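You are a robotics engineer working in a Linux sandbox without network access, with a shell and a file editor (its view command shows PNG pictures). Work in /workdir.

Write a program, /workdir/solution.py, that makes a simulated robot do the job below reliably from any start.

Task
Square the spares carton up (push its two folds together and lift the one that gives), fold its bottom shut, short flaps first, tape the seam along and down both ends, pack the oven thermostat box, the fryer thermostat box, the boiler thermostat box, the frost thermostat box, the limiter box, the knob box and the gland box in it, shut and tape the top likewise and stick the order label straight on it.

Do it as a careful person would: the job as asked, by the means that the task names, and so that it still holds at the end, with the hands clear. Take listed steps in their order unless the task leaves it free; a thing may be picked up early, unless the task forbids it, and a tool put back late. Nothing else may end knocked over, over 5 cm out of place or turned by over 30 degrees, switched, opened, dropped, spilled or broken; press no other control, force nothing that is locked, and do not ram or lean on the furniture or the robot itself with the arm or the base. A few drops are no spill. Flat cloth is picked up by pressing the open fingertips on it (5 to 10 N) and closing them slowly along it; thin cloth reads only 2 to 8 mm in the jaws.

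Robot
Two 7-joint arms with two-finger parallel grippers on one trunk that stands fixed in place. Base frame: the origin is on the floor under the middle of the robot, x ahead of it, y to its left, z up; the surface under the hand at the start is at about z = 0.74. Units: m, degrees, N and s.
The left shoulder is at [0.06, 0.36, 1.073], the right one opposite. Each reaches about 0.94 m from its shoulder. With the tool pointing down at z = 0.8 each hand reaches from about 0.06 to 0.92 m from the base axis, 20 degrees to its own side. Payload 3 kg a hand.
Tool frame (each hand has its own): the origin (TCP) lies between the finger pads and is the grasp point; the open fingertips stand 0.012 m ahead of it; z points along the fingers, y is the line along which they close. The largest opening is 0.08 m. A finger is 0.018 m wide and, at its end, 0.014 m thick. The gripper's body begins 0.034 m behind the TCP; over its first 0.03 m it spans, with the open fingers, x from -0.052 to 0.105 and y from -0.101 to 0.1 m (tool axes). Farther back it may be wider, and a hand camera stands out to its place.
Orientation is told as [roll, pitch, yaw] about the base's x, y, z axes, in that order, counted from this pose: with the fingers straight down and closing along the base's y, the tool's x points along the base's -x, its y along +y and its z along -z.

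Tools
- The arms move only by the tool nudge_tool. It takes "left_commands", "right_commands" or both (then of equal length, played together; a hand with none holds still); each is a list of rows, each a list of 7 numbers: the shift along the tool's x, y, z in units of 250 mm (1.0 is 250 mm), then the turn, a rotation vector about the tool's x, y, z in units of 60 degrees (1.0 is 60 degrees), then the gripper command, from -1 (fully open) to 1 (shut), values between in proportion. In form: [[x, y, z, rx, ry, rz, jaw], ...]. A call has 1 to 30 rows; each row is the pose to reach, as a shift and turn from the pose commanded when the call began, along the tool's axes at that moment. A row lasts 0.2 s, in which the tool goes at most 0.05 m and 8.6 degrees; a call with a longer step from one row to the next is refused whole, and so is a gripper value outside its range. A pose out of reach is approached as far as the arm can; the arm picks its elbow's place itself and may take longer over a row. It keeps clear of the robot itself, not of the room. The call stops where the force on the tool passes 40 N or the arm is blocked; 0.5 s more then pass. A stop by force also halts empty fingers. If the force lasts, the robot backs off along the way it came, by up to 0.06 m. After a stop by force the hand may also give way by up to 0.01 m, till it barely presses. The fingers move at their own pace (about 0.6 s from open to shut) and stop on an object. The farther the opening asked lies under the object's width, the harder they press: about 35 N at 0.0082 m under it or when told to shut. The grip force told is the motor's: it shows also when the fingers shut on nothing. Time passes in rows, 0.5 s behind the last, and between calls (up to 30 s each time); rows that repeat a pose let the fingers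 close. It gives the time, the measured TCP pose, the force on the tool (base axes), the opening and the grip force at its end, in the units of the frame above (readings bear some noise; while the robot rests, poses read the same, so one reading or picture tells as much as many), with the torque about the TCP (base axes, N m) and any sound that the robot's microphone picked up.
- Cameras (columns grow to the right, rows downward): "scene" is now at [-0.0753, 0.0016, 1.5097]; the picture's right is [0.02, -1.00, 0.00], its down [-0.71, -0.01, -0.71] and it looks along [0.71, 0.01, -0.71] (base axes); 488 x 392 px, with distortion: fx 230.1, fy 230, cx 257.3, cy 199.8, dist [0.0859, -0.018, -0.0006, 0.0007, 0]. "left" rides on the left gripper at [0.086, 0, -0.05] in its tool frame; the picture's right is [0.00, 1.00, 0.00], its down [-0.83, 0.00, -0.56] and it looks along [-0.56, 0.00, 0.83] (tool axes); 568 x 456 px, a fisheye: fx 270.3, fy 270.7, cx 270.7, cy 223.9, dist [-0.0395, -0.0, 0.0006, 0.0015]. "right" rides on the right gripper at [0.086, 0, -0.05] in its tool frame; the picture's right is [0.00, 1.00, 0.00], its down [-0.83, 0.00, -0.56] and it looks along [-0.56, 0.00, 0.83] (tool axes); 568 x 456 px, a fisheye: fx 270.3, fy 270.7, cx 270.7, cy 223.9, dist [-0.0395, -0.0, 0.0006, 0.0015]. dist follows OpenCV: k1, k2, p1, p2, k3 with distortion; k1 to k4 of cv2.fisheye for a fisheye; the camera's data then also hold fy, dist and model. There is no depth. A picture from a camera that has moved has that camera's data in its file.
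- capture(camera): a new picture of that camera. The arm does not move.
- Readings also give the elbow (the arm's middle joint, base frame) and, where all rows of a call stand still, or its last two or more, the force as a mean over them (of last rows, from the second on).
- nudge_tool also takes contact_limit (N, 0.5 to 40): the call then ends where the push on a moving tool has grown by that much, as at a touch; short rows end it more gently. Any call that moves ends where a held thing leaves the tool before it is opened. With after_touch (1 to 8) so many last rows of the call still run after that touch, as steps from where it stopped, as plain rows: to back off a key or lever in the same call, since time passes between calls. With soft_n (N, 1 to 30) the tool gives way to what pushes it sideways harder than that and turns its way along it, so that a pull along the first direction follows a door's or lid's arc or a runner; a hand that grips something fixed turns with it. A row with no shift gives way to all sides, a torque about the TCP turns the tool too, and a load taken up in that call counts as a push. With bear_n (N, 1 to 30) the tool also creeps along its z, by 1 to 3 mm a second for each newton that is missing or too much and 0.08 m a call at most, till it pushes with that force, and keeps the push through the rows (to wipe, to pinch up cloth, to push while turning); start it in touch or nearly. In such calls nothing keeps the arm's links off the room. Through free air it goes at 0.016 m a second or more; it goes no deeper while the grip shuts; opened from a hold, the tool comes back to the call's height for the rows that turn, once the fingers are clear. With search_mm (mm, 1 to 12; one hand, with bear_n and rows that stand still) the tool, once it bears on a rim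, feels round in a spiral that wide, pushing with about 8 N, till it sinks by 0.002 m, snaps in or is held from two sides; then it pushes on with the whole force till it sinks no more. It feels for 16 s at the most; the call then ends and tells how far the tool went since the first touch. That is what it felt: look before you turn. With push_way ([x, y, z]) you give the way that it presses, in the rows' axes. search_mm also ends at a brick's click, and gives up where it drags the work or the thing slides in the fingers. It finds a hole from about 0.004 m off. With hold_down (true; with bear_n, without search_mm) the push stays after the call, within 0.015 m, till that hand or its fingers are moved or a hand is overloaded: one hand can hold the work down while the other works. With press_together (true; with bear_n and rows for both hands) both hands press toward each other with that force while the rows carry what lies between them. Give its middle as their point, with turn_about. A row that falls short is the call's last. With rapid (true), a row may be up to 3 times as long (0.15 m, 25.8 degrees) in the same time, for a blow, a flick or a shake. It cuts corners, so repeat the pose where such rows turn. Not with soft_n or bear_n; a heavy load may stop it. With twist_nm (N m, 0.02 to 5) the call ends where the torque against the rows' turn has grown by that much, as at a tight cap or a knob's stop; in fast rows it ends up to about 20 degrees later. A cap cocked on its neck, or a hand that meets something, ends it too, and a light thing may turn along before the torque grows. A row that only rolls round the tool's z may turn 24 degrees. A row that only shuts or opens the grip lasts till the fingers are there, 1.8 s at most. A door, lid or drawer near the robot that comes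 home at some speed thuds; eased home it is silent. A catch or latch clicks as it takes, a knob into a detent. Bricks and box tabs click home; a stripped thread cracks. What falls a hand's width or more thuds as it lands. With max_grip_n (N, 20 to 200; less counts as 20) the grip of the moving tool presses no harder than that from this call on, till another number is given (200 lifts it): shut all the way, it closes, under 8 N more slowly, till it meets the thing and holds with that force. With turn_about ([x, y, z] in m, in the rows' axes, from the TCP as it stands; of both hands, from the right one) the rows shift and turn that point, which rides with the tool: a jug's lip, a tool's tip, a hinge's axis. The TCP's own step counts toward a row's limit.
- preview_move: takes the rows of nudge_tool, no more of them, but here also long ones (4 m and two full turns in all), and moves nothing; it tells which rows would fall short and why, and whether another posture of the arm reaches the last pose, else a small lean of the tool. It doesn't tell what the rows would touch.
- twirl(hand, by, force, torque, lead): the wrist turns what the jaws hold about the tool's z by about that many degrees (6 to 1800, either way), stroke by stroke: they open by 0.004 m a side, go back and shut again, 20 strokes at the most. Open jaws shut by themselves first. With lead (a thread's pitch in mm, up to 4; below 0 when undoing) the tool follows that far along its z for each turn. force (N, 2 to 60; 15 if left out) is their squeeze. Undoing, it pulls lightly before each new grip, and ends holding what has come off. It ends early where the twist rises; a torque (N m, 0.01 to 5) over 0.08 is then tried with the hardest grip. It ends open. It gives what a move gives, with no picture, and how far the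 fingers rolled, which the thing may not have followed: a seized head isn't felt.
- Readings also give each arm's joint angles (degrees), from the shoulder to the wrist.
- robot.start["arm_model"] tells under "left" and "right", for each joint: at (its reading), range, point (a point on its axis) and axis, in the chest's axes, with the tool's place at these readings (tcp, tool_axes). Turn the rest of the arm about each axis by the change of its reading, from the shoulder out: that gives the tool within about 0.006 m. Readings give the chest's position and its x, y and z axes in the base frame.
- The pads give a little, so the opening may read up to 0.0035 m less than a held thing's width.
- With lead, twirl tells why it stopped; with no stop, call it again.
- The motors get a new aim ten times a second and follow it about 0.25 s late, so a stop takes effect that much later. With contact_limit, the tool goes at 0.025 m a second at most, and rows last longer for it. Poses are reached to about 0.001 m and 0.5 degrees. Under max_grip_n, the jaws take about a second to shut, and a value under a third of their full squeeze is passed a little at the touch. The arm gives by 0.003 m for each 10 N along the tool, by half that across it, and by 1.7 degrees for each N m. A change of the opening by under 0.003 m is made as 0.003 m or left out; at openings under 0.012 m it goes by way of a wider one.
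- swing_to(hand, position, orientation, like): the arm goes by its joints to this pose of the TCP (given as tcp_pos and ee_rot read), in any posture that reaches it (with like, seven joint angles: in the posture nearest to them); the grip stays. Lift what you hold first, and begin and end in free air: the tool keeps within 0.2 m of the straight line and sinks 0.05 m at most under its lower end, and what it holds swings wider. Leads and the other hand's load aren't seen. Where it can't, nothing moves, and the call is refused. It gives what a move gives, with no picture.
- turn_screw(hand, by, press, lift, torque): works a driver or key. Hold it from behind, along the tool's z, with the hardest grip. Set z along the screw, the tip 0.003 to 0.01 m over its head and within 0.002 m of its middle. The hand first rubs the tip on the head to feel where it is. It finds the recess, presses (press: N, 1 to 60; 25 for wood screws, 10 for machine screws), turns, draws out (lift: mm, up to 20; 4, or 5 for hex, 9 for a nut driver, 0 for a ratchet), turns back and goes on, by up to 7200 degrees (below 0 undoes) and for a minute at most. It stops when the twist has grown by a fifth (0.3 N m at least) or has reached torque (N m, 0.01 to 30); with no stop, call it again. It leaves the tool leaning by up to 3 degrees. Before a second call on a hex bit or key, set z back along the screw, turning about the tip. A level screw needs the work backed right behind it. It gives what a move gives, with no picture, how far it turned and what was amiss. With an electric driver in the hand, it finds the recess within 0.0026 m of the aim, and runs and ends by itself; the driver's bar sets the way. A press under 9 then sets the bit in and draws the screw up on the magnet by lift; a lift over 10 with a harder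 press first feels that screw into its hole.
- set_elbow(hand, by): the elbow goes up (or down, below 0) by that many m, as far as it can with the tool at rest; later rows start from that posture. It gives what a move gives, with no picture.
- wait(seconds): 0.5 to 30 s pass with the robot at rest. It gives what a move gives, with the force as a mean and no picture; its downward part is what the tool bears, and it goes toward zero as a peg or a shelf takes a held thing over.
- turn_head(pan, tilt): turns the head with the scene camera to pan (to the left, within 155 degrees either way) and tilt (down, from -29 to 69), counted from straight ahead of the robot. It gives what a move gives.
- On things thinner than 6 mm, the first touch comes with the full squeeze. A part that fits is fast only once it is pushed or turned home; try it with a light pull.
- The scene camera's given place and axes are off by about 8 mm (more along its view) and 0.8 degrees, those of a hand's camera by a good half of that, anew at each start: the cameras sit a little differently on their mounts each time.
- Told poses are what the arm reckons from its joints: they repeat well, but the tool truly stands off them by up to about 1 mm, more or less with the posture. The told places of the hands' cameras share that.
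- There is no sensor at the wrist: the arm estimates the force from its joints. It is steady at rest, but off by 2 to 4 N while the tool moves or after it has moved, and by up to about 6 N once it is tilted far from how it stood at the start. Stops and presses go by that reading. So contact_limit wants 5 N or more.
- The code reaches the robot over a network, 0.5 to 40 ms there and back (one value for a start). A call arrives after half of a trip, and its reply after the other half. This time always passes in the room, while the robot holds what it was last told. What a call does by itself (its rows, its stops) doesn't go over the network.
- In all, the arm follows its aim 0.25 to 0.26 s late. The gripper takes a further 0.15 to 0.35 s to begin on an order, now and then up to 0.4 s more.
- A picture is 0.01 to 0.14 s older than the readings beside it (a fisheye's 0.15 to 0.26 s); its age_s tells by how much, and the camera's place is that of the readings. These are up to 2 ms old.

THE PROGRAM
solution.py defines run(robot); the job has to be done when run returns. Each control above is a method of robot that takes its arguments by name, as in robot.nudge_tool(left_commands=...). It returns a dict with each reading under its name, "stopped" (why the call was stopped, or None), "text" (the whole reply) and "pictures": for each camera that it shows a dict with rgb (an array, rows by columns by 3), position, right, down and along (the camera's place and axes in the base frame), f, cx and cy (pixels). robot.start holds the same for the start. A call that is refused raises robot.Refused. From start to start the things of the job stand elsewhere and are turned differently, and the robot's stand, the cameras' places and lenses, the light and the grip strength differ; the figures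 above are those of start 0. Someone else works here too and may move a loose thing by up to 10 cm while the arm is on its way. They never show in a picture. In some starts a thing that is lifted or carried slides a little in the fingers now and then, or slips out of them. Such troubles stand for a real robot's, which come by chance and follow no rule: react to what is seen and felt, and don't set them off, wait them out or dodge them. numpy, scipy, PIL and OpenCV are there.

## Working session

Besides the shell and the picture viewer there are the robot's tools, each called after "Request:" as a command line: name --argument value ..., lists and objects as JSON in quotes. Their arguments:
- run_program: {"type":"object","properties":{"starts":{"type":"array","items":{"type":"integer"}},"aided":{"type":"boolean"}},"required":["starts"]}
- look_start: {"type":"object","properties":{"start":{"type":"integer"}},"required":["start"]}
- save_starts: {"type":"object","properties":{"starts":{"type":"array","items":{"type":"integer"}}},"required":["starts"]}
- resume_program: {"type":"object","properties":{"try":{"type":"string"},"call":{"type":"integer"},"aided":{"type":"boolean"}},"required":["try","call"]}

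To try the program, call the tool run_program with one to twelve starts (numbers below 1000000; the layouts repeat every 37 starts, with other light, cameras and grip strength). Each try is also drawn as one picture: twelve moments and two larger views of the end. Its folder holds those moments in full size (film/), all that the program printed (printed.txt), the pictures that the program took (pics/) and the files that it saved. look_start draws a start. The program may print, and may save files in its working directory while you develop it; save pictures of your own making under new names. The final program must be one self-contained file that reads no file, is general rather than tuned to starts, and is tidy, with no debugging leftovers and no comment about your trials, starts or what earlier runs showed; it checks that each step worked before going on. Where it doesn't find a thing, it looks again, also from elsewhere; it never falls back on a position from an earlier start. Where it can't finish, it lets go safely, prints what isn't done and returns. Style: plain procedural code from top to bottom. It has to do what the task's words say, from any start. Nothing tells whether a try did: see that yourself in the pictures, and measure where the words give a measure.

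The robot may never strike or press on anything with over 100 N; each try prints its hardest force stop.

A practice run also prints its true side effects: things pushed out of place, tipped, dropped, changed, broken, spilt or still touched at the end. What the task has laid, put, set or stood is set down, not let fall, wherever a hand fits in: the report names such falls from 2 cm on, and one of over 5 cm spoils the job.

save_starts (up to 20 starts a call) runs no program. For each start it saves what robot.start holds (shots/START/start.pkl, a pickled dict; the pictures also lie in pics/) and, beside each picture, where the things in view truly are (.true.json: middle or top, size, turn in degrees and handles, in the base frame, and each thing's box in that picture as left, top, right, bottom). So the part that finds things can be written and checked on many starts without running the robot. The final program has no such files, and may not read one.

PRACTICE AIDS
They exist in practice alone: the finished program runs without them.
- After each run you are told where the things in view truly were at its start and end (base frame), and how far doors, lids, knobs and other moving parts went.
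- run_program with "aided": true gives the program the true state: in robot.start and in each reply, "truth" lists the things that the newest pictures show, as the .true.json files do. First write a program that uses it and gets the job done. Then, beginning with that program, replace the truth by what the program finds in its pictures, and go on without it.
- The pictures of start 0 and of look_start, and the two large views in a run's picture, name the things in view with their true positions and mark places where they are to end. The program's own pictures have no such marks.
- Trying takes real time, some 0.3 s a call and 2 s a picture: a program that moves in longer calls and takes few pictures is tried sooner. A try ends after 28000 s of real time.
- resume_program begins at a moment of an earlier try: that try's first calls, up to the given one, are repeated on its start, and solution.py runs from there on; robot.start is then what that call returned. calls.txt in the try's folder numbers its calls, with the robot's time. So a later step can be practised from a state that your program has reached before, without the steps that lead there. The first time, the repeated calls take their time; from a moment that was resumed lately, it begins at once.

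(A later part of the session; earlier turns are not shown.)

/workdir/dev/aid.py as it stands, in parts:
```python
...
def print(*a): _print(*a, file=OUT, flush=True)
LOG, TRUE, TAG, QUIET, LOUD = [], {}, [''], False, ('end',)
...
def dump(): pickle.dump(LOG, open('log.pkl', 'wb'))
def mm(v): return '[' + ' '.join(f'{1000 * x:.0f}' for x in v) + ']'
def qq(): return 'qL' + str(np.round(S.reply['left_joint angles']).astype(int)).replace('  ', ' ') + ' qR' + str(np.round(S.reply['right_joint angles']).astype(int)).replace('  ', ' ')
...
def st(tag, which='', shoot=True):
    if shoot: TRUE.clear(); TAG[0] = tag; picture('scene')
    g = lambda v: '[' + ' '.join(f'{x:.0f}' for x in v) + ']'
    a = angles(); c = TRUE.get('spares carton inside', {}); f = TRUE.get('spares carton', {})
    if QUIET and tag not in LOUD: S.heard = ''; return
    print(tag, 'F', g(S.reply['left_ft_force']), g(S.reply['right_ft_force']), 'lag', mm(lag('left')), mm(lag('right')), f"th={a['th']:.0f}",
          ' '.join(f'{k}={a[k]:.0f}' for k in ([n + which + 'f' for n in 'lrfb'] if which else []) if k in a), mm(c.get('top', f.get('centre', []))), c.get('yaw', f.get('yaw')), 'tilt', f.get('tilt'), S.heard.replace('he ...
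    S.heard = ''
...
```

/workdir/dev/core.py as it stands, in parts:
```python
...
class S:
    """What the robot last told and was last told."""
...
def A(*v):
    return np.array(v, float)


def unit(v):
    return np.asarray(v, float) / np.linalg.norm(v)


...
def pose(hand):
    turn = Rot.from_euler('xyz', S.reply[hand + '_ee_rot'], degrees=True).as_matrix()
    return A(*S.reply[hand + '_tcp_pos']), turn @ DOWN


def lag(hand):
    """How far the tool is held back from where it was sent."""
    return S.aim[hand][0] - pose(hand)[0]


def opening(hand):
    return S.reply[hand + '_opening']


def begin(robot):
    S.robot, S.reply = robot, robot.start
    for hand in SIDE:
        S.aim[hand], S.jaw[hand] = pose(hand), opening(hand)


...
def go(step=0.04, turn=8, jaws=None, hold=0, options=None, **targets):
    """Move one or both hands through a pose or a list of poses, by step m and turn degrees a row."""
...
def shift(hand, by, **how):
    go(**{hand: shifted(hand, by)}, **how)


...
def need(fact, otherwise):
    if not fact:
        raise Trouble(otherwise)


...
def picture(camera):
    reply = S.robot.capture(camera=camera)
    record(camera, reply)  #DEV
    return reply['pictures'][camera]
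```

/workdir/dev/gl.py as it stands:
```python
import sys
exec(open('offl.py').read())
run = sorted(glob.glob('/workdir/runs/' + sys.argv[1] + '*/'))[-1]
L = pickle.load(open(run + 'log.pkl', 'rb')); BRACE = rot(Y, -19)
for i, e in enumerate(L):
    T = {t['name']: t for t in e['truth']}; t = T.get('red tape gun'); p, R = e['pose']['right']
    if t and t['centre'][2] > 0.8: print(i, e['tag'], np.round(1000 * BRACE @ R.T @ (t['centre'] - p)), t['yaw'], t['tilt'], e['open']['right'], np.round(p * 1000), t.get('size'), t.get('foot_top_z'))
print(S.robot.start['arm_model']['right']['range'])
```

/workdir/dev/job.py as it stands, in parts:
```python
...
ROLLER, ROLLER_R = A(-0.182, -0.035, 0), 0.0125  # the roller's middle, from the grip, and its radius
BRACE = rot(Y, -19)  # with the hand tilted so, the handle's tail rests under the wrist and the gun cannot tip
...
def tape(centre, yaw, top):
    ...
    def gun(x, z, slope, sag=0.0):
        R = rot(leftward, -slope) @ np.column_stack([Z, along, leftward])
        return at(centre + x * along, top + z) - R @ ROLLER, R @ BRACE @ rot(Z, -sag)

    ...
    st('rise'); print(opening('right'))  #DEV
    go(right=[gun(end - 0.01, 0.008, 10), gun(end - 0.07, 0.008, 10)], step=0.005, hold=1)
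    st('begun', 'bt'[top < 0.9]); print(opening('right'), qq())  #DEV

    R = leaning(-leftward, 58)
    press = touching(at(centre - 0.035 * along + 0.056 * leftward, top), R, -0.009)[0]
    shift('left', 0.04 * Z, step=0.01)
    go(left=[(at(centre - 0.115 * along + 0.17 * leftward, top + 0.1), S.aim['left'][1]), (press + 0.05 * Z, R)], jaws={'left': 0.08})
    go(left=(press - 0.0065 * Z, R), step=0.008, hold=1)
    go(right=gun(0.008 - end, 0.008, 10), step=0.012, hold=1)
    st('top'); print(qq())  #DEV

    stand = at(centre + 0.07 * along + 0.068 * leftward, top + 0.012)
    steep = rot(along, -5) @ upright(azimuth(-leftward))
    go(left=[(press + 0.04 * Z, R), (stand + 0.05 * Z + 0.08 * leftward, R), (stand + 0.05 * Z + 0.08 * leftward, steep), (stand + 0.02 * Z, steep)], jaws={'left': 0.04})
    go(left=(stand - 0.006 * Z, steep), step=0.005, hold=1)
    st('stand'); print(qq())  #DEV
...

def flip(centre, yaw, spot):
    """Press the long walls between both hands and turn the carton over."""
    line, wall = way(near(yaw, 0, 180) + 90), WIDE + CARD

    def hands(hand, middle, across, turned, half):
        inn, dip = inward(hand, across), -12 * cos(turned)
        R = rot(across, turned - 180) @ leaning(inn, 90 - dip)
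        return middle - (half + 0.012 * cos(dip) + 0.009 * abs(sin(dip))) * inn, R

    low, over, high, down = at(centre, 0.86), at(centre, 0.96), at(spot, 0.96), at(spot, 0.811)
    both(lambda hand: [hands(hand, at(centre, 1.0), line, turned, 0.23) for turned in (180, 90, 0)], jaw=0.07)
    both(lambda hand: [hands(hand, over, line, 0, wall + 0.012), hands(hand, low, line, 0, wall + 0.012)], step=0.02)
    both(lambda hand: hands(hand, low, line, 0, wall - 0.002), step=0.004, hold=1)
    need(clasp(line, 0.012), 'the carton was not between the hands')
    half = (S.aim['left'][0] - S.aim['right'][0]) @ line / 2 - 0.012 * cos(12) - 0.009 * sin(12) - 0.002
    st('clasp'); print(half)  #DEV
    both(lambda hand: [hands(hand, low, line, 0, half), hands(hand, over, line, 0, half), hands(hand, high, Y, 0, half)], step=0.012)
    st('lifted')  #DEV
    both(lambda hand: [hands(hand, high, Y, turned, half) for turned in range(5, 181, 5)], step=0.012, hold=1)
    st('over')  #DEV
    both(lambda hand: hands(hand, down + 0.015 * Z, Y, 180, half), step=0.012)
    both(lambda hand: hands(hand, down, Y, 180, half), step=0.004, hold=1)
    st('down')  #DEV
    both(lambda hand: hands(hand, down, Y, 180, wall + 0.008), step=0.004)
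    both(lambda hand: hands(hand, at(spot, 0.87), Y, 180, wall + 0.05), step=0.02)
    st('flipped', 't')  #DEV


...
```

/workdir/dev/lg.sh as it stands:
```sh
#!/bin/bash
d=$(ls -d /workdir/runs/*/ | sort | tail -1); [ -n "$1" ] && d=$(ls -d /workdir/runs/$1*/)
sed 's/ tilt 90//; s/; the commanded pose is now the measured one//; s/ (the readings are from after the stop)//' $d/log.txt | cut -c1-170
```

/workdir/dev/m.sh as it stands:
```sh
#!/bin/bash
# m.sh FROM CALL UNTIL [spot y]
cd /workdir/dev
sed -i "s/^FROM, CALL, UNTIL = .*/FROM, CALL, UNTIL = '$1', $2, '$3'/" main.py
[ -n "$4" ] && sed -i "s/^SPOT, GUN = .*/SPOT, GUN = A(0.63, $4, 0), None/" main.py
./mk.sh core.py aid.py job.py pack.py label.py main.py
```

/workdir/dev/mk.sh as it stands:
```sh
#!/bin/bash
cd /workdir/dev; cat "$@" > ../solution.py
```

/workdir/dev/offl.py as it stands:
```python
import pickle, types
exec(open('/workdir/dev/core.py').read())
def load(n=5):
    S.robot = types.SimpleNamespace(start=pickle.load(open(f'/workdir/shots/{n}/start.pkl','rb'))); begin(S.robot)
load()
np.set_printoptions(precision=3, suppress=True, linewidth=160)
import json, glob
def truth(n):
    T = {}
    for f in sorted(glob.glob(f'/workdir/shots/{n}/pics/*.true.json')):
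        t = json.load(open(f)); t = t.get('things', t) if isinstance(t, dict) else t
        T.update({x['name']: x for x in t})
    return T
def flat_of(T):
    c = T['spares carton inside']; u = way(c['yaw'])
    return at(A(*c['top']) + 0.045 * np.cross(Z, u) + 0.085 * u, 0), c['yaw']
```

View /workdir/view/a.png

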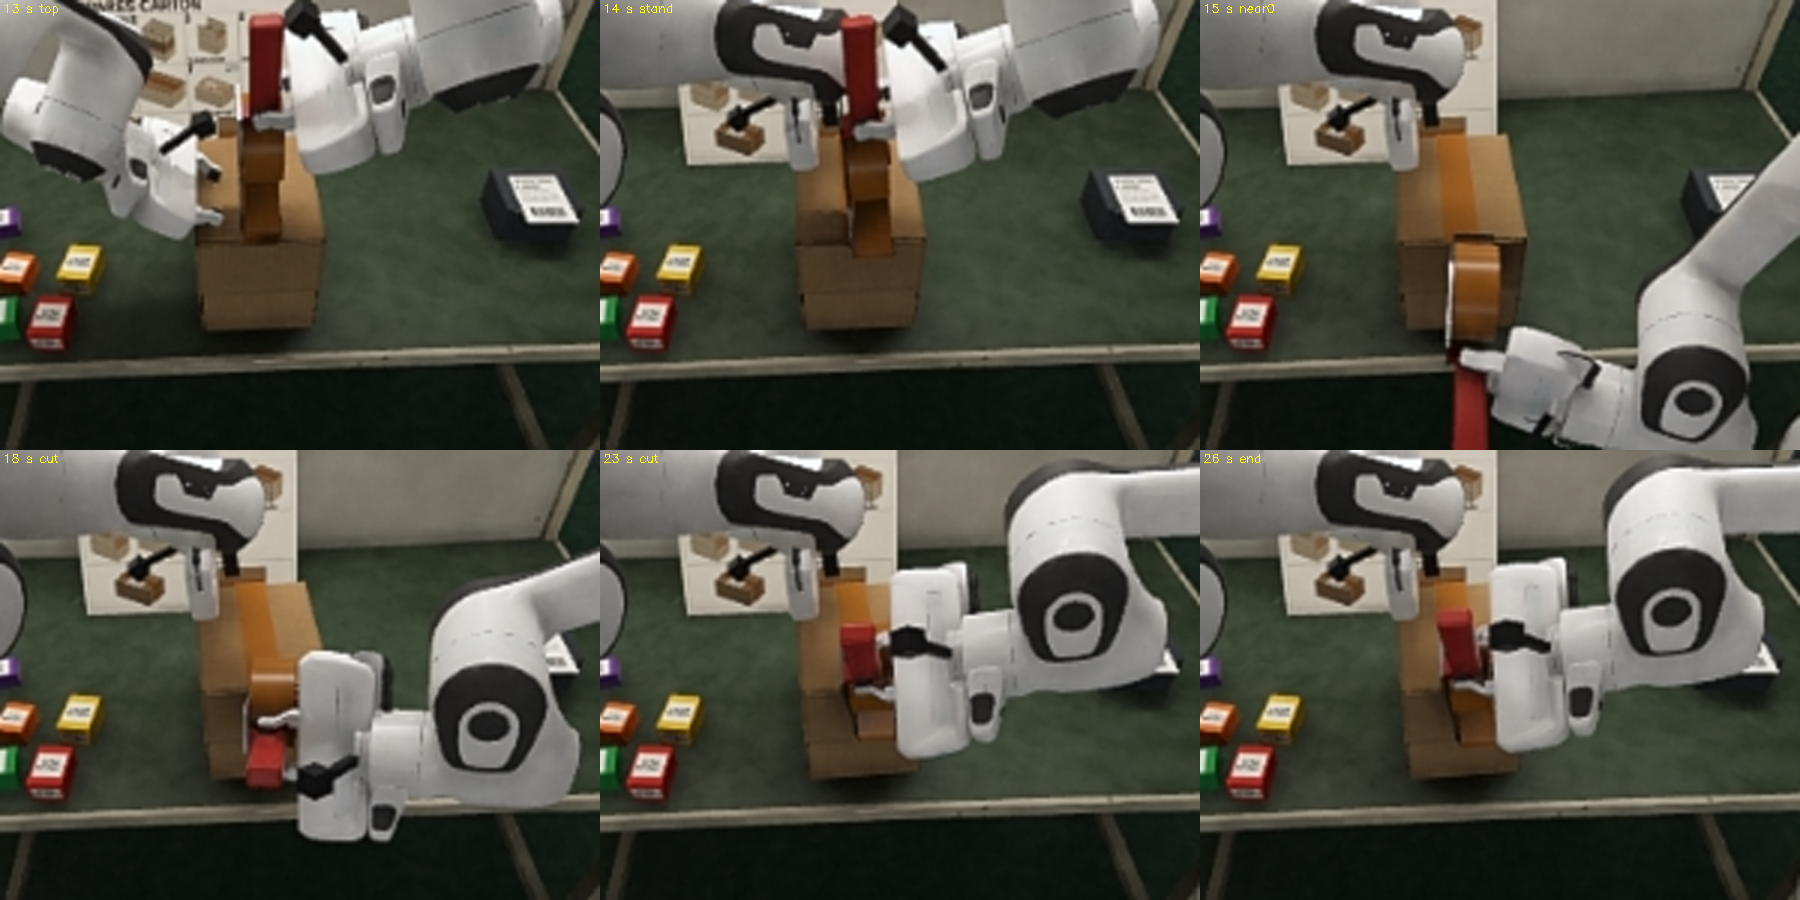

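```bash
cd /workdir; ls runs | tr '\n' ' '; for r in 041 042 043; do echo "== $r"; cat runs/$r*/printed.txt | cut -c1-200 | tail -22; done; cat dev/t4.py; cat dev/gunlib.py
```

```text
003_start5 004_start5 005_start5 006_start5 007_start5 008_start5 009_start5 010_start5 011_start5 012_start5 013_start5 014_start5 015_start5 016_start5 017_start5 018_start5 019_start5 020_start5 021_start5 022_start5 023_start5 024_start5 025_start5 026_start5 027_start5 028_start5 029_start5 030_start5 031_start5 032_start5 033_start5 034_start5 035_start5 036_start5 037_start5 038_start5 039_start5 040_start5 041_start5 042_start5 043_start5 044_start5 045_start5 046_start13 046_start3 047_start5 048_start5 049_start5 050_start26 051_start26 052_start26 053_start26 054_start26 055_start26 056_start26 057_start26 058_start26 059_start26 060_start26 061_start26 062_start26 063_start26 064_start26 065_start26 066_start5 067_start5 068_start5 069_start5 070_start5 071_start5 072_start5 073_start5 074_start5 075_start5 076_start0 076_start14 076_start21 076_start3 076_start33 076_start8 077_start3 078_start3 079_start3 080_start3 == 041
top [0.477  0.0307 0.9437] F [-3.8, -0.1, 1.5] Tz 0.09 0.0218 FL [-3.9, -1.6, 15.2] ['heard: rip, rip, rip']
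turned [0.4393 0.0323 0.9576] F [-5.2, 0.8, -6.9] Tz 0.2 0.0218 FL [-2.8, -1.1, 14.0] []
qL[ 23  15  -7 128  82  58  44] qR[ -14   10   56  164  131   77 -106]
     grip: slide 2.1 twist -0.9 z 0.9
0
edge [0.4411 0.032  0.9227] F [-5.1, 0.4, -6.8] Tz 0.44 0.0218 FL [-2.8, -1.4, 15.2] []
in0.001 [0.4552 0.0312 0.9221] F [-5.5, 0.6, -6.7] Tz 0.51 0.0218 FL [-2.8, -1.1, 14.4] []
in0.005 [0.457  0.0323 0.9227] F [-10.1, 0.9, -4.9] Tz 0.21 0.0218 FL [-2.5, -1.1, 14.1] ['heard: rip']
     grip: slide 2.3 twist -0.8 z 0.6
dn0.02 [0.457  0.0312 0.9108] F [-9.7, -0.6, -5.4] Tz 0.31 0.0218 FL [-2.5, -1.0, 14.0] []
dn0.035 [0.4572 0.0318 0.8956] F [-10.3, 0.6, -6.1] Tz 0.18 0.0218 FL [-3.6, -0.8, 14.2] ['heard: rip']
dn0.055 [0.4576 0.0316 0.8758] F [-7.8, 0.3, -6.7] Tz 0.45 0.0218 FL [-3.7, -0.6, 14.1] ['heard: rip']
     grip: slide 1.8 twist -0.1 z 1.3
b80 [0.4588 0.0321 0.9043] F [-7.8, -0.2, -7.4] Tz 0.54 0.0218 FL [-2.0, -0.9, 15.0] ['heard: rip']
b60 [0.4639 0.0316 0.8938] F [-7.9, 1.3, -6.3] Tz 0.74 0.0222 FL [-1.2, -1.0, 15.2] []
b50 [0.4647 0.0323 0.8891] F [-5.1, 0.3, -7.3] Tz 0.59 0.0222 FL [-0.5, 0.0, 15.6] ['heard: rip']
b40 [0.4628 0.0312 0.8838] F [-5.2, 0.5, -7.2] Tz 0.52 0.0222 FL [-0.9, 0.6, 15.3] []
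b33 [0.4577 0.0313 0.8811] F [-4.7, -0.1, -6.2] Tz 0.37 0.0222 FL [-1.0, 0.0, 15.4] []
b27 [0.4555 0.0317 0.881 ] F [-4.4, 0.4, -6.1] Tz 0.18 0.0222 FL [-0.9, 0.1, 15.4] []
away [0.4085 0.032  0.8797] F [-4.6, 0.6, -6.5] Tz 0.28 0.0222 FL [-1.1, -1.2, 15.4] []
     grip: slide 3.0 twist 1.5 z 0.5
end  [-1.1 -1.2 15.4] [-4.6 0.6 -6.5] [6, 2] lw=89.7 lbf=90.0 rbf=None fbf=90.2 bbf=90.3 [0.602, -0.059, 0.876] 0.0 90
== 042
up  [-1.7 -2.9 -1.5] [-4.7 0.7 -6.7] [7, 0] lw=89.7 lbf=90.0 rbf=None fbf=90.2 bbf=90.3 [0.602, -0.059, 0.876] 0.0 90
up  [-1.7 -2.0 -2.7] [-5.0 0.1 -6.1] [7, 0] lw=89.7 lbf=90.0 rbf=None fbf=90.2 bbf=90.3 [0.602, -0.059, 0.876] 0.0 90
qL[  77  -12  -41  155   62   13 -104] qR[-16 -17  51 156 126  80   9]
qL[  62   -8  -21  148  158    1 -165] qR[-16 -17  51 156 126  80   9]
      {'name': 'red tape gun', 'centre': [0.393, 0.032, 1.026], 'size': [0.307, 0.125, 0.058], 'yaw': 0.0, 'tilt': 90, 'foot_top_z': [0.86, 1.191], 'handles': [[0.336, 0.032, 1.102]]}
== 043
start  [-3.8 -0.7 14.1] [-7.8 0.2 -6.5] [0, 4] lw=89.7 lbf=90.0 rbf=None fbf=90.2 bbf=90.3 [0.594, -0.059, 0.876] -1.0 90
b80 [0.4596 0.0311 0.8774] F [-4.4, -0.3, -7.2] Tz 0.38 0.0218 FL [-2.1, -1.2, 16.5] []
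b60 [0.4598 0.0319 0.878 ] F [-5.2, 0.5, -6.9] Tz 0.5 0.0222 FL [-2.4, -1.6, 16.3] []
b50 [0.4609 0.0312 0.8787] F [-4.2, 0.7, -7.2] Tz 0.5 0.0222 FL [-2.5, -0.2, 15.7] []
b42 [0.4612 0.0316 0.8789] F [-6.4, 0.3, -6.7] Tz 0.5 0.0222 FL [-1.8, -1.1, 15.9] []
b36 [0.4583 0.0309 0.8789] F [-4.8, 0.4, -7.1] Tz 0.41 0.0222 FL [-1.7, -1.1, 15.9] ['heard: snap']
b30 [0.4563 0.0317 0.8796] F [-6.4, -0.1, -6.6] Tz 0.61 0.0222 FL [-1.4, -0.3, 15.8] []
b24 [0.4517 0.0322 0.8808] F [-11.3, 0.5, 0.5] Tz 0.8 0.0222 FL [-1.1, -0.5, 15.8] []
     grip: slide 3.0 twist 0.6 z 0.7
end  [-1.1 -0.5 15.8] [-11.3 0.5 0.5] [0, 4] lw=89.7 lbf=90.0 rbf=None fbf=90.2 bbf=90.3 [0.599, -0.059, 0.876] 0.0 90
z0.065 [0.4499 0.0341 0.8726] F [-15.6, -0.1, 5.9] Tz 0.76 0.0233 FL [-1.0, -0.5, 15.4] []
z0.08 [0.4527 0.0328 0.8559] F [-12.0, -1.2, 1.0] Tz 0.57 0.0226 FL [-1.4, -2.1, 14.9] []
away [0.4077 0.032  0.8646] F [-5.7, 0.4, -6.7] Tz 0.21 0.0222 FL [-1.5, -2.8, 15.8] []
     grip: slide 1.7 twist 0.5 z 1.5
end  [-1.5 -2.8 15.8] [-5.7 0.4 -6.7] [0, 2] lw=89.7 lbf=90.0 rbf=None fbf=90.2 bbf=90.3 [0.62, -0.057, 0.876] 1.0 90
ALL = ('lw', 'lbf', 'rbf', 'fbf', 'bbf')
def run(robot):
    init(robot); D = rpy(0, 0, 0); S.jaw['right'] = 1; m = A(-1, 0, 0)
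    X, Y, T = 0.719, 0.0258, 0.9305; r = 0.0125; N = X - 0.248
    def G(x, z, b, sag=0):
        p, R = gun(A(x, Y + 0.03 * (X - x) * 0.7, z), m, b); return p + 0.003 * (R @ R0)[:, 0] * -1, R @ rot(Z, -sag)
    S.cmd['right'] = G(N - r + 0.005, T - 0.055, 101); snap('scene'); st('start', *ALL)
    for b in (80, 60, 50, 42, 36, 30, 24):
        off = max(r, 0.0273 * np.cos(np.radians(111.5 - 90 + b)))
        go(right=G(N - off + 0.006, T - 0.055, b), step=0.005, turn=4, hold=2); gb(f'b{b}')
    gt(''); st('end', *ALL)
    for z in (0.065, 0.08):
        go(right=G(N - off + 0.006, T - z, b), step=0.005, turn=4, hold=2); gb(f'z{z}')
    go(right=G(N - 0.06, T - 0.07, 27), step=0.005, hold=2); gb('away'); gt(''); st('end', *ALL)
    rel('left', (0, 0, 0.05), step=0.005, hold=2)
    go(left=(A(0.45, 0.25, 1.05), D))
    go(left=look(A(0.42, 0.2, 0.95), A(0.46, 0.03, 0.88), A(1, 0, 0))); snap('left')

def gun(roller, m, beta):
    b=np.radians(beta); m=unit(m); z=A(0,0,1)
    g1=-(np.cos(b)*z+np.sin(b)*m); g2=-np.cos(b)*m+np.sin(b)*z
    Gm=np.column_stack([g1,g2,np.cross(g1,g2)])
    return np.asarray(roller)-Gm@A(0.182,-0.035,0), Gm@R0
def gb(tag):
    r=S.r; snd = [l for l in r['text'].split('\n') if not l.startswith(('left', 'right', 'clock', 'chest', 'head', 'pictures', 'taken'))]
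    p,R=pose('right'); e=p+R@R0@A(0.182,-0.035,0)
    print(tag, np.round(e,4), 'F', r['right_ft_force'], 'Tz', round(float(A(*r['right_ft_torque'])@R[:,2]),2), r['right_opening'], 'FL', r['left_ft_force'], snd)
def gt(tag):
    snap('scene'); t=truth().get('red tape gun')
    if t:
        p,R=pose('right'); d=(R@R0).T@(A(*t['handles'][0])-p); print('     grip: slide', round(1000*(0.052-np.hypot(d[0],d[1])),1), 'twist', round(np.degrees(np.arctan2(d[1],-d[0])),1), 'z', round(1000*d[2],1))
def tt():
    for n,t in truth().items():
        if 'tape' in n: print('     ',{k:v for k,v in t.items() if k not in ('box',)})
```

```bash
cd /workdir; grep -A8 "== tape2" runs/075*/log.txt runs/075*/printed.txt | cut -c1-220; grep -h -B1 -A1 "^near\|^taped\|^far" runs/0[5-7]*/printed.txt runs/07[0-6]*/log.txt 2>/dev/null | cut -c1-200 | tail -40
```

```text
runs/075_start5/printed.txt:== tape2 call 379 t 682.4
runs/075_start5/printed.txt-   carton [629 -32 0] 0.0 89.8
runs/075_start5/printed.txt-tent F [-6 -1 12] [2 -0 -5] lag [-1 0 -4] [0 -0 0] th=90 ltf=90 rtf=90 ftf=90 btf=90 [629 55 792] 0.0 tilt 90 
runs/075_start5/printed.txt-far F [-4 -1 13] [2 0 -8] lag [-1 0 -4] [-1 0 -1] th=90  [629 55 792] 0.0 tilt 90  rip
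runs/075_start5/printed.txt-0.0226
runs/075_start5/printed.txt-begun F [-3 -1 12] [-3 0 4] lag [-1 0 -4] [0 -1 -5] th=90 ltf=90 rtf=90 ftf=90 btf=90 [629 55 792] 0.0 tilt 90  snap, rip, rip rip, rip, rip
runs/075_start5/printed.txt-0.0218
runs/075_start5/printed.txt-top F [-2 -3 10] [-2 -0 11] lag [-1 0 -4] [-0 -1 -5] th=90  [629 55 792] 0.0 tilt 90  rip, rip, rip
runs/075_start5/printed.txt-near F [-1 -2 10] [-9 1 -6] lag [-1 0 -4] [2 -1 -0] th=90  [633 56 792] 0.0 tilt 90  rip rip, rip
qL[ 25 26 20 104 -11 52 50] qR[-3 44 16 63 82 78 72]
far F [-1 2 12] [6 -1 -5] lag [-0 1 -7] [-3 1 -1] th=90  [629 -95 921] 0.0 tilt 90 
0.0225
--
0.0221 1.0000000000000056 qL[ 7 25 22 114 78 43 52] qR[ -6  3  24 169 108  86 -102]
near F [2 -0 15] [-4 -1 -6] lag [-1 1 -7] [-0 -1 1] th=90  [635 -95 921] 1.0 tilt 90 
0.0218
--
qL[ 25 26 20 104 -11 52 50] qR[-3 44 16 63 82 78 72]
far F [-1 1 13] [5 -1 -6] lag [-1 1 -6] [-3 1 -1] th=88  [] None tilt 90 
0.0225
--
0.0221 1.0000000000000056
near F [1 -0 15] [-4 -2 -6] lag [-1 1 -7] [0 -1 1] th=88  [631 -78 921] 1.0 tilt 90  rip rip
0.0221
taped F [1 1 1] [-0 -1 -6] lag [-0 0 0] [-1 -1 0] th=88 lbf=90 rbf=90 fbf=90 bbf=90 [634 -78 921] 2.0 tilt 90  rip snap
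== flip call 120 t 223.9
--
tent F [-3 -1 14] [0 -0 -3] lag [-1 -0 -6] [1 -0 0] th=90 lbf=90 fbf=90 bbf=90 [631 -30 921] 0.0 tilt None 
far F [-4 -0 14] [1 0 -6] lag [-1 0 -6] [-1 -0 -1] th=90  [631 -30 921] 0.0 tilt None 
0.0226
--
top F [-2 -1 19] [-2 2 11] lag [-1 -0 -6] [-0 -1 -7] th=90  [631 -30 921] 0.0 tilt None  rip, rip, rip
near F [-2 -1 18] [-12 0 -7] lag [-1 -0 -6] [3 -1 -0] th=90  [636 -30 921] 1.0 tilt None  rip rip
0.0218 0
taped F [-1 -2 -2] [-5 0 -6] lag [-0 -1 2] [-0 -1 -0] th=90 lbf=90 rbf=90 fbf=90 bbf=90 [639 -29 921] 1.0 tilt None  snap
== flip call 130 t 262.6
--
tent F [-6 -1 12] [2 -0 -5] lag [-1 0 -4] [0 -0 0] th=90 ltf=90 rtf=90 ftf=90 btf=90 [629 55 792] 0.0 tilt 90 
far F [-4 -1 13] [2 0 -8] lag [-1 0 -4] [-1 0 -1] th=90  [629 55 792] 0.0 tilt 90  rip
0.0226
--
top F [-2 -3 10] [-2 -0 11] lag [-1 0 -4] [-0 -1 -5] th=90  [629 55 792] 0.0 tilt 90  rip, rip, rip
near F [-1 -2 10] [-9 1 -6] lag [-1 0 -4] [2 -1 -0] th=90  [633 56 792] 0.0 tilt 90  rip rip, rip
0.0218 0
taped F [-2 -1 -4] [-4 0 -6] lag [-0 -0 -0] [0 0 -0] th=90 ltf=90 rtf=90 ftf=90 btf=90 [636 56 792] 1.0 tilt 90  snap, rip, snap, rip, snap, rip
   settle right [-72.  45.  61. 111.  39.  72.  56.] [-20.  27.   0. 108.  67.  96.  42.]grep: runs/075*/log.txt: No such file or directory
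```

```bash
cd /workdir/dev
python3 - <<'EOF'
s = open('job.py').read()
a = s.index("    go(left=(press - 0.0065 * Z, R), step=0.008, hold=1)")
b = s.index("def flip(")
new = '''    go(left=(press - 0.013 * Z, R), step=0.008, hold=1)
    go(right=gun(0.008 - end, 0.008, 10), step=0.012, hold=1)
    st('top'); print(qq())  #DEV
    go(right=[gun(-end - 0.005, 0.0155, 10), gun(-end - 0.02, 0.0135, 10)], step=0.012)
    go(right=[gun(-end - 0.02, 0.0095, 40), gun(-end - 0.02, 0.003, 68), gun(-end - 0.02, -0.005, 68)], hold=1)
    st('turned'); print(opening('right'), qq())  #DEV
    touch = -end - ROLLER_R
    for _ in range(7):
        touch += 0.003
        go(right=gun(touch, -0.005, 68), step=0.004, hold=2)
        st('in'); print(round(touch + end + ROLLER_R, 3), opening('right'), lag('right') @ along)  #DEV
        if lag('right') @ along > 0.0028:
            break
    go(right=gun(touch, -0.054, 68), step=0.005, hold=1)
    st('near'); print(opening('right'), qq())  #DEV
    S.heard = ''
    for slope in (56, 48, 44, 40, 36, 32):
        go(right=gun(touch, -0.054, slope), step=0.005, turn=4, hold=2)
        cut = 'snap' in S.heard
        st('cut'); print(slope, opening('right'), qq())  #DEV
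        if cut:
            break
    need(cut, 'the tape was not cut')
    go(right=gun(-end - 0.06, -0.054, slope), step=0.008)
    shift('left', 0.05 * Z, step=0.01)
    st('taped', 'bt'[top < 0.9])  #DEV


'''
open('job.py', 'w').write(s[:a] + new + s[b:])
EOF
./m.sh tape1 135 splay -0.049
```

```text
(no output)
```

Request:
resume_program --try "079_start3" --call 135 --aided true

```text
start 3: the program ran to its end; ended at 305 s after 67 calls; force stops 0; side effects: sp carton back bottom is still touched; sp gun is still touched; picture: runs/081_start3/film.png
truly, at the start (base frame, m): spares carton middle [0.541, 0.021, 0.742], turned -86.0 degrees; oven thermostat box middle [0.521, 0.266, 0.76], turned -95.0 degrees; spares carton inside top [0.496, 0.018, 0.828], turned -86.0 degrees; fryer thermostat box middle [0.631, 0.237, 0.76], turned -100.0 degrees; boiler thermostat box middle [0.757, 0.014, 0.76], turned 98.0 degrees; frost thermostat box middle [0.531, 0.356, 0.76], turned -173.0 degrees; limiter box middle [0.628, 0.341, 0.758], turned 80.0 degrees; knob box middle [0.79, 0.166, 0.761], turned -110.0 degrees; gland box middle [0.755, 0.395, 0.755], turned 13.0 degrees; order label middle [0.703, -0.528, 0.815], turned -93.0 degrees; spares carton back top flap middle [0.648, -0.141, 0.752], turned to 0.0 degrees (shut 90.0, open 0.0); spares carton back wall middle [0.554, -0.148, 0.752], turned to 178.0 degrees (shut 90.0, open 0.0); spares carton front top flap middle [0.634, 0.028, 0.742], turned to 0.0 degrees (shut 90.0, open 0.0); spares carton left top flap middle [0.628, 0.063, 0.749], turned to 0.0 degrees (shut 90.0, open 0.0); spares carton back bottom flap middle [0.46, -0.155, 0.752], turned to 0.0 degrees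 (shut 90.0, open 0.0); spares carton left wall middle [0.538, 0.056, 0.749], turned to 2.0 degrees (shut 90.0, open 0.0)
truly, at the end (base frame, m): oven thermostat box middle [0.521, 0.266, 0.76], turned -95.0 degrees; fryer thermostat box middle [0.631, 0.237, 0.76], turned -100.0 degrees; boiler thermostat box middle [0.6, 0.461, 0.76], turned 0.0 degrees; frost thermostat box middle [0.531, 0.356, 0.76], turned -173.0 degrees; limiter box middle [0.628, 0.341, 0.758], turned 80.0 degrees; knob box middle [0.72, 0.521, 0.761], turned 0.0 degrees; gland box middle [0.755, 0.395, 0.755], turned 13.0 degrees; order label middle [0.703, -0.528, 0.815], turned -93.0 degrees; spares carton back bottom flap middle [0.631, -0.001, 0.927], turned to 90.3 degrees (shut 90.0, open 0.0); red tape gun middle [0.473, -0.048, 1.015], turned 3.0 degrees; spares carton left bottom flap middle [0.553, -0.044, 0.923], turned to 90.0 degrees (shut 90.0, open 0.0); spares carton back wall middle [0.631, 0.042, 0.876], turned to 90.1 degrees (shut 90.0, open 0.0); spares carton front bottom flap middle [0.631, -0.088, 0.927], turned to 90.2 degrees (shut 90.0, open 0.0); spares carton left wall middle [0.51, -0.044, 0.876], turned to 89.9 degrees (shut 90.0, open 0.0); spares carton back top flap middle [0.631, 0.04, 0.783], turned to 3.3 degrees (shut 90.0, open 0.0); spares carton left top flap middle [0.51, -0.044, 0.786], turned to 0.0 degrees (shut 90.0, open 0.0)
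truly, parts that move: spares carton back top flap turns from 90 (shut) to 0 (open) degrees: 0 at the start, 0 to 3.3 on the way, 3.3 at the end; spares carton back wall turns from 90 (shut) to 0 (open) degrees: 178 at the start, 90.1 to 178 on the way, 90.1 at the end; spares carton front top flap turns from 90 (shut) to 0 (open) degrees: 0 at the start, 0 to 1 on the way, 1 at the end; spares carton left top flap turns from 90 (shut) to 0 (open) degrees: 0 at the start, 0 to 0 on the way, 0 at the end; spares carton back bottom flap turns from 90 (shut) to 0 (open) degrees: 0 at the start, 0 to 90.3 on the way, 90.3 at the end; spares carton left wall turns from 90 (shut) to 0 (open) degrees: 2 at the start, 2 to 89.9 on the way, 89.9 at the end; spares carton front bottom flap turns from 90 (shut) to 0 (open) degrees: 40.8 at the start, 40.8 to 90.3 on the way, 90.2 at the end; spares carton left bottom flap turns from 90 (shut) to 0 (open) degrees: 86.6 at the start, 86.6 to 90 on the way, 90 at the end
TROUBLE the tape was not cut
```

```bash
cd /workdir/dev; ./lg.sh | tail -n +13; python3 gl.py 081 | cut -c1-70 | tail -n +8
```

```text
0.0229
rise F [-1 0 13] [2 2 -4] lag [-0 1 -6] [-1 0 1] th=90  [631 -136 876] 0.0  rip, rip
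0.022
begun F [-0 0 12] [2 2 9] lag [-0 1 -6] [-1 1 -5] th=90 lbf=90 fbf=90 bbf=90 [631 -136 876] 0.0  rip, rip
0.022 qL[ 40 22  1 109 -1 49 41] qR[-12 21 30 101 73 59 56]
top F [1 1 27] [3 1 12] lag [-2 1 -13] [-2 1 -5] th=90  [631 -135 876] 0.0  rip, rip, rip
qL[ 26 23 -3 116 84 53 50] qR[-13 -9 31 134 91 65 46]
turned F [1 2 28] [0 1 -4] lag [-2 0 -13] [-0 -0 -1] th=90  [631 -49 921] 0.0 
0.022 qL[ 26 23 -3 116 84 53 50] qR[ -2 -37 44 173 141 69 -28]
in F [1 1 27] [-4 1 -4] lag [-2 0 -13] [0 -1 0] th=90  [631 -49 921] 0.0  rip
0.003 0.0223 0.00031212214950299133
in F [1 1 27] [-3 1 -4] lag [-2 0 -13] [0 -1 -0] th=90  [631 -49 921] 0.0 
0.006 0.0229 0.00011212214950306887
in F [1 1 27] [-3 1 -4] lag [-2 0 -13] [1 -1 -0] th=90  [631 -49 921] 0.0 
0.009 0.0235 0.0008121221495029363
in F [1 1 27] [-4 1 -4] lag [-2 0 -13] [1 -0 0] th=90  [631 -49 921] 0.0  rip
0.012 0.0241 0.0006121221495030693
in F [1 1 27] [-4 1 -3] lag [-2 0 -13] [1 -0 0] th=90  [631 -49 921] 0.0 
0.015 0.0246 0.0005121221495029693
in F [1 1 27] [-4 1 -3] lag [-2 0 -13] [1 -1 0] th=90  [631 -49 921] 0.0 
0.018 0.0252 0.0009121221495030363
in F [1 1 27] [-4 1 -3] lag [-2 0 -13] [1 -1 0] th=90  [631 -49 921] 0.0 
0.021 0.0255 0.0013121221495029367
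near F [1 1 27] [-2 2 -4] lag [-2 0 -13] [0 -1 -0] th=90  [631 -49 921] 0.0  rip
0.0258 qL[ 26 23 -3 116 84 53 50] qR[-12 -17 47 168 138 72 -42]
cut F [1 1 27] [1 1 -5] lag [-2 0 -13] [-0 -0 -1] th=90  [631 -49 921] 0.0 
56 0.0258 qL[ 26 23 -3 116 84 53 50] qR[-12 -22 44 164 131 68 -23]
cut F [1 1 27] [-9 2 0] lag [-2 0 -13] [2 -1 -1] th=90  [631 -49 921] 0.0 
48 0.0258 qL[ 26 23 -3 116 84 53 50] qR[-12 -22 42 160 123 66 -10]
cut F [1 1 26] [-12 1 6] lag [-2 0 -13] [3 -1 -3] th=90  [631 -48 921] 0.0 
44 0.0264 qL[ 26 23 -3 116 84 53 50] qR[-13 -21 41 158 119 66 -4]
cut F [1 1 26] [-12 0 8] lag [-2 0 -13] [4 -1 -3] th=90  [631 -134 876] 0.0 
40 0.027 qL[ 26 23 -3 116 84 53 50] qR[-14 -20 40 156 116 65  2]
cut F [2 1 26] [-12 0 9] lag [-2 0 -13] [3 -1 -4] th=90  [631 -133 876] 0.0 
36 0.0278 qL[ 26 23 -3 116 84 53 50] qR[-14 -18 39 154 113 65  8]
cut F [1 1 26] [-12 0 11] lag [-2 0 -12] [3 -1 -4] th=90  [631 -131 876] 0.0 
32 0.0284 qL[ 26 23 -3 116 84 53 50] qR[-15 -17 39 151 110 64 12]
TROUBLE the tape was not cut qL[ 26 23 -3 116 84 53 50] qR[-15 -17 39 151 110 64 12]
end F [1 1 26] [-12 0 11] lag [-2 0 -12] [3 -1 -4] th=90 fbf=90 bbf=90 [631 -131 876] 0.0 
13 top [-43.  18.   0.] -3.0 90 0.022 [ 520.  -50. 1128.] [0.307, 0.12
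14 turned [-43.  17.  -0.] -1.0 90 0.022 [ 332.  -49. 1026.] [0.307, 0
15 in [-43.  17.   0.] -1.0 90 0.0223 [ 342.  -48. 1025.] [0.307, 0.12
16 in [-44.  15.  -1.] -1.0 90 0.0229 [ 345.  -48. 1025.] [0.307, 0.12
17 in [-45.  14.  -1.] -1.0 90 0.0235 [ 347.  -48. 1025.] [0.307, 0.12
18 in [-45.  13.  -0.] -2.0 91 0.0241 [ 350.  -49. 1024.] [0.307, 0.12
19 in [-46.  12.  -1.] -2.0 91 0.0246 [ 354.  -49. 1024.] [0.307, 0.12
20 in [-46.  11.  -2.] -2.0 91 0.0252 [ 356.  -48. 1024.] [0.307, 0.12
21 in [-47.   9.  -2.] -3.0 91 0.0255 [ 359.  -48. 1025.] [0.307, 0.12
22 near [-47.   9.  -3.] -3.0 91 0.0258 [360. -48. 976.] [0.307, 0.125
23 cut [-46.   9.  -2.] -4.0 91 0.0258 [ 385.  -49. 1006.] [0.307, 0.1
24 cut [-47.   9.  -2.] -3.0 90 0.0258 [ 401.  -48. 1024.] [0.307, 0.1
25 cut [-47.   7.  -1.] -2.0 90 0.0264 [ 411.  -48. 1033.] [0.307, 0.1
26 cut [-47.   7.  -1.] -1.0 90 0.027 [ 422.  -48. 1040.] [0.307, 0.12
27 cut [-47.   5.  -1.] 0.0 91 0.0278 [ 434.  -48. 1047.] [0.307, 0.12
28 cut [-46.   4.  -0.] 3.0 91 0.0284 [ 446.  -48. 1052.] [0.307, 0.12
29 end [-46.   4.  -0.] 3.0 91 0.0284 [ 446.  -48. 1052.] [0.307, 0.12
[[-164.0, 164.0], [-99.0, 99.0], [-164.0, 164.0], [6.0, 174.0], [-164.
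```

```bash
cd /workdir/dev; tail -18 ../runs/081_start3/calls.txt | tr '\n' ';'; cat > c1.py <<'EOF'

def run(robot):
    begin(robot); S.jaw['right'] = 0
    try:
        shift('right', -0.004 * X, step=0.004, hold=1); st('off'); print(opening('right'))
        for i in range(8):
            shift('right', -0.005 * Z, step=0.005, hold=2); st('down'); print(opening('right'), mm(pose('right')[0]))
        shift('right', -0.05 * X, step=0.008, hold=1); st('away')
    except Trouble as e: print('TROUBLE', e)
    finally: dump()
EOF
./mk.sh core.py aid.py job.py pack.py label.py c1.py
```

```text
185 290.9 s capture;186 292.0 s nudge_tool;187 292.0 s capture;188 294.7 s nudge_tool;189 294.7 s capture;190 297.2 s nudge_tool;191 297.2 s capture;192 299.3 s nudge_tool;193 299.3 s capture;194 300.9 s nudge_tool;195 300.9 s capture;196 302.4 s nudge_tool;197 302.4 s capture;198 303.9 s nudge_tool;199 303.9 s capture;200 305.4 s nudge_tool;201 305.4 s capture;202 305.4 s capture;
```

Request:
resume_program --try "081_start3" --call 193 --aided true

```text
start 3: the program ran to its end; ended at 311 s after 20 calls; force stops 0; side effects: sp carton back bottom is still touched; sp gun is still touched; picture: runs/082_start3/film.png
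truly, at the start (base frame, m): spares carton middle [0.541, 0.021, 0.742], turned -86.0 degrees; oven thermostat box middle [0.521, 0.266, 0.76], turned -95.0 degrees; spares carton inside top [0.496, 0.018, 0.828], turned -86.0 degrees; fryer thermostat box middle [0.631, 0.237, 0.76], turned -100.0 degrees; boiler thermostat box middle [0.757, 0.014, 0.76], turned 98.0 degrees; frost thermostat box middle [0.531, 0.356, 0.76], turned -173.0 degrees; limiter box middle [0.628, 0.341, 0.758], turned 80.0 degrees; knob box middle [0.79, 0.166, 0.761], turned -110.0 degrees; gland box middle [0.755, 0.395, 0.755], turned 13.0 degrees; order label middle [0.703, -0.528, 0.815], turned -93.0 degrees; spares carton back top flap middle [0.648, -0.141, 0.752], turned to 0.0 degrees (shut 90.0, open 0.0); spares carton back wall middle [0.554, -0.148, 0.752], turned to 178.0 degrees (shut 90.0, open 0.0); spares carton front top flap middle [0.634, 0.028, 0.742], turned to 0.0 degrees (shut 90.0, open 0.0); spares carton left top flap middle [0.628, 0.063, 0.749], turned to 0.0 degrees (shut 90.0, open 0.0); spares carton back bottom flap middle [0.46, -0.155, 0.752], turned to 0.0 degrees (shut 90.0, open 0.0); spares carton left wall middle [0.538, 0.056, 0.749], turned to 2.0 degrees (shut 90.0, open 0.0)
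truly, at the end (base frame, m): oven thermostat box middle [0.521, 0.266, 0.76], turned -95.0 degrees; spares carton inside top [0.645, -0.049, 0.921], turned 1.0 degrees; fryer thermostat box middle [0.631, 0.237, 0.76], turned -100.0 degrees; boiler thermostat box middle [0.6, 0.461, 0.76], turned 0.0 degrees; frost thermostat box middle [0.531, 0.356, 0.76], turned -173.0 degrees; limiter box middle [0.628, 0.341, 0.758], turned 80.0 degrees; knob box middle [0.72, 0.521, 0.761], turned 0.0 degrees; gland box middle [0.755, 0.395, 0.755], turned 13.0 degrees; order label middle [0.703, -0.528, 0.815], turned -93.0 degrees; spares carton back bottom flap middle [0.644, -0.005, 0.927], turned to 90.3 degrees (shut 90.0, open 0.0); red tape gun middle [0.392, -0.05, 0.961], turned -2.0 degrees; spares carton left bottom flap middle [0.567, -0.05, 0.923], turned to 90.0 degrees (shut 90.0, open 0.0); spares carton back wall middle [0.643, 0.038, 0.876], turned to 90.1 degrees (shut 90.0, open 0.0); spares carton front bottom flap middle [0.646, -0.092, 0.927], turned to 90.2 degrees (shut 90.0, open 0.0); spares carton left wall middle [0.523, -0.051, 0.876], turned to 89.9 degrees (shut 90.0, open 0.0); spares carton back top flap middle [0.643, 0.038, 0.783], turned to 0.4 degrees (shut 90.0, open 0.0)
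truly, parts that move: spares carton back top flap turns from 90 (shut) to 0 (open) degrees: 0 at the start, 0 to 0.6 on the way, 0.4 at the end; spares carton back wall turns from 90 (shut) to 0 (open) degrees: 178 at the start, 90.1 to 178 on the way, 90.1 at the end; spares carton front top flap turns from 90 (shut) to 0 (open) degrees: 0 at the start, 0 to 1 on the way, 1 at the end; spares carton left top flap turns from 90 (shut) to 0 (open) degrees: 0 at the start, 0 to 0 on the way, 0 at the end; spares carton back bottom flap turns from 90 (shut) to 0 (open) degrees: 0 at the start, 0 to 90.3 on the way, 90.3 at the end; spares carton left wall turns from 90 (shut) to 0 (open) degrees: 2 at the start, 2 to 89.9 on the way, 89.9 at the end; spares carton front bottom flap turns from 90 (shut) to 0 (open) degrees: 40.8 at the start, 40.8 to 90.3 on the way, 90.2 at the end; spares carton left bottom flap turns from 90 (shut) to 0 (open) degrees: 86.6 at the start, 86.6 to 90 on the way, 90 at the end
```

```bash
cd /workdir/dev; ./lg.sh | cut -c1-110; python3 lv.py 082 5 2 0,-1 220,150,340,260
```

```text
off F [2 1 27] [-1 2 -3] lag [-0 -0 0] [-3 0 1] th=90  [631 -49 921] 0.0 
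0.0258
down F [1 1 27] [-5 3 -0] lag [-0 0 0] [-1 -1 0] th=90  [631 -49 921] 0.0 
0.0258 [398 -48 1019]
down F [2 1 27] [-10 2 3] lag [0 0 0] [1 -0 -0] th=90  [631 -49 921] 0.0 
0.0258 [397 -48 1014]
down F [1 1 27] [-10 2 3] lag [0 0 0] [1 -0 0] th=90  [634 -48 921] 0.0 
0.0255 [397 -48 1009]
down F [1 2 27] [-8 2 2] lag [0 -0 0] [0 -1 0] th=90  [638 -48 921] 1.0 
0.0255 [397 -48 1004]
down F [2 2 26] [-8 3 2] lag [0 0 0] [0 -0 0] th=90  [640 -48 921] 1.0 
0.0255 [397 -48 999]
down F [2 2 27] [-8 2 1] lag [0 0 0] [-0 0 0] th=90  [643 -48 921] 1.0 
0.0255 [398 -48 994]
down F [2 2 27] [-11 1 2] lag [0 0 0] [1 -0 -0] th=90  [644 -48 921] 1.0 
0.0246 [397 -48 989]
down F [2 2 27] [-8 2 -3] lag [0 0 0] [-1 -0 1] th=90  [645 -48 921] 1.0 
0.0244 [398 -48 983]
away F [2 1 28] [1 2 -5] lag [-0 0 0] [-3 0 2] th=90  [645 -49 921] 1.0  snap
/workdir/runs/082_start3/ (550, 1200, 3)
```

View /workdir/view/a.png

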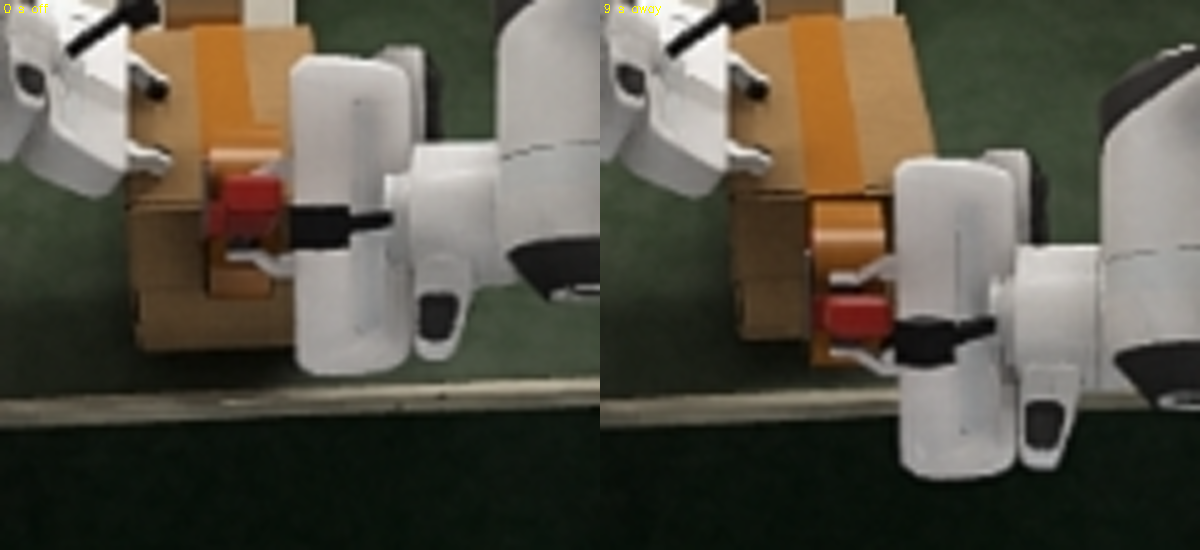

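```bash
cd /workdir/dev; tail -3 ../runs/082_start3/calls.txt | tr '\n' ';'; cat > c1.py <<'EOF'
def looking(eye, target, up=Z):
    d = unit(target - eye); r = unit(np.cross(d, up)); dn = np.cross(d, r)
    C = np.column_stack([A(0, 1, 0), A(-0.83, 0, -0.56), A(-0.56, 0, 0.83)]); u, _, v = np.linalg.svd(C); C = u @ v
    R = np.column_stack([r, dn, d]) @ C.T
    return eye - R @ A(0.086, 0, -0.05), R

def run(robot):
    begin(robot); S.jaw['right'] = 0
    try:
        shift('left', 0.06 * Z + 0.03 * Y, step=0.01); st('off')
        go(left=looking(A(0.44, 0.17, 0.97), A(0.49, -0.05, 0.88)), hold=2); TAG[0] = 'side'; picture('left')
        shift('right', -0.05 * X, step=0.008, hold=1); st('away'); TAG[0] = 'side'; picture('left')
        shift('right', -0.15 * Y + 0.05 * Z, step=0.02, hold=1); st('away'); TAG[0] = 'side'; picture('left')
    except Trouble as e: print('TROUBLE', e)
    finally: dump()
EOF
./mk.sh core.py aid.py job.py pack.py label.py c1.py
```

```text
211 309.1 s capture;212 311.2 s nudge_tool;213 311.2 s capture;
```

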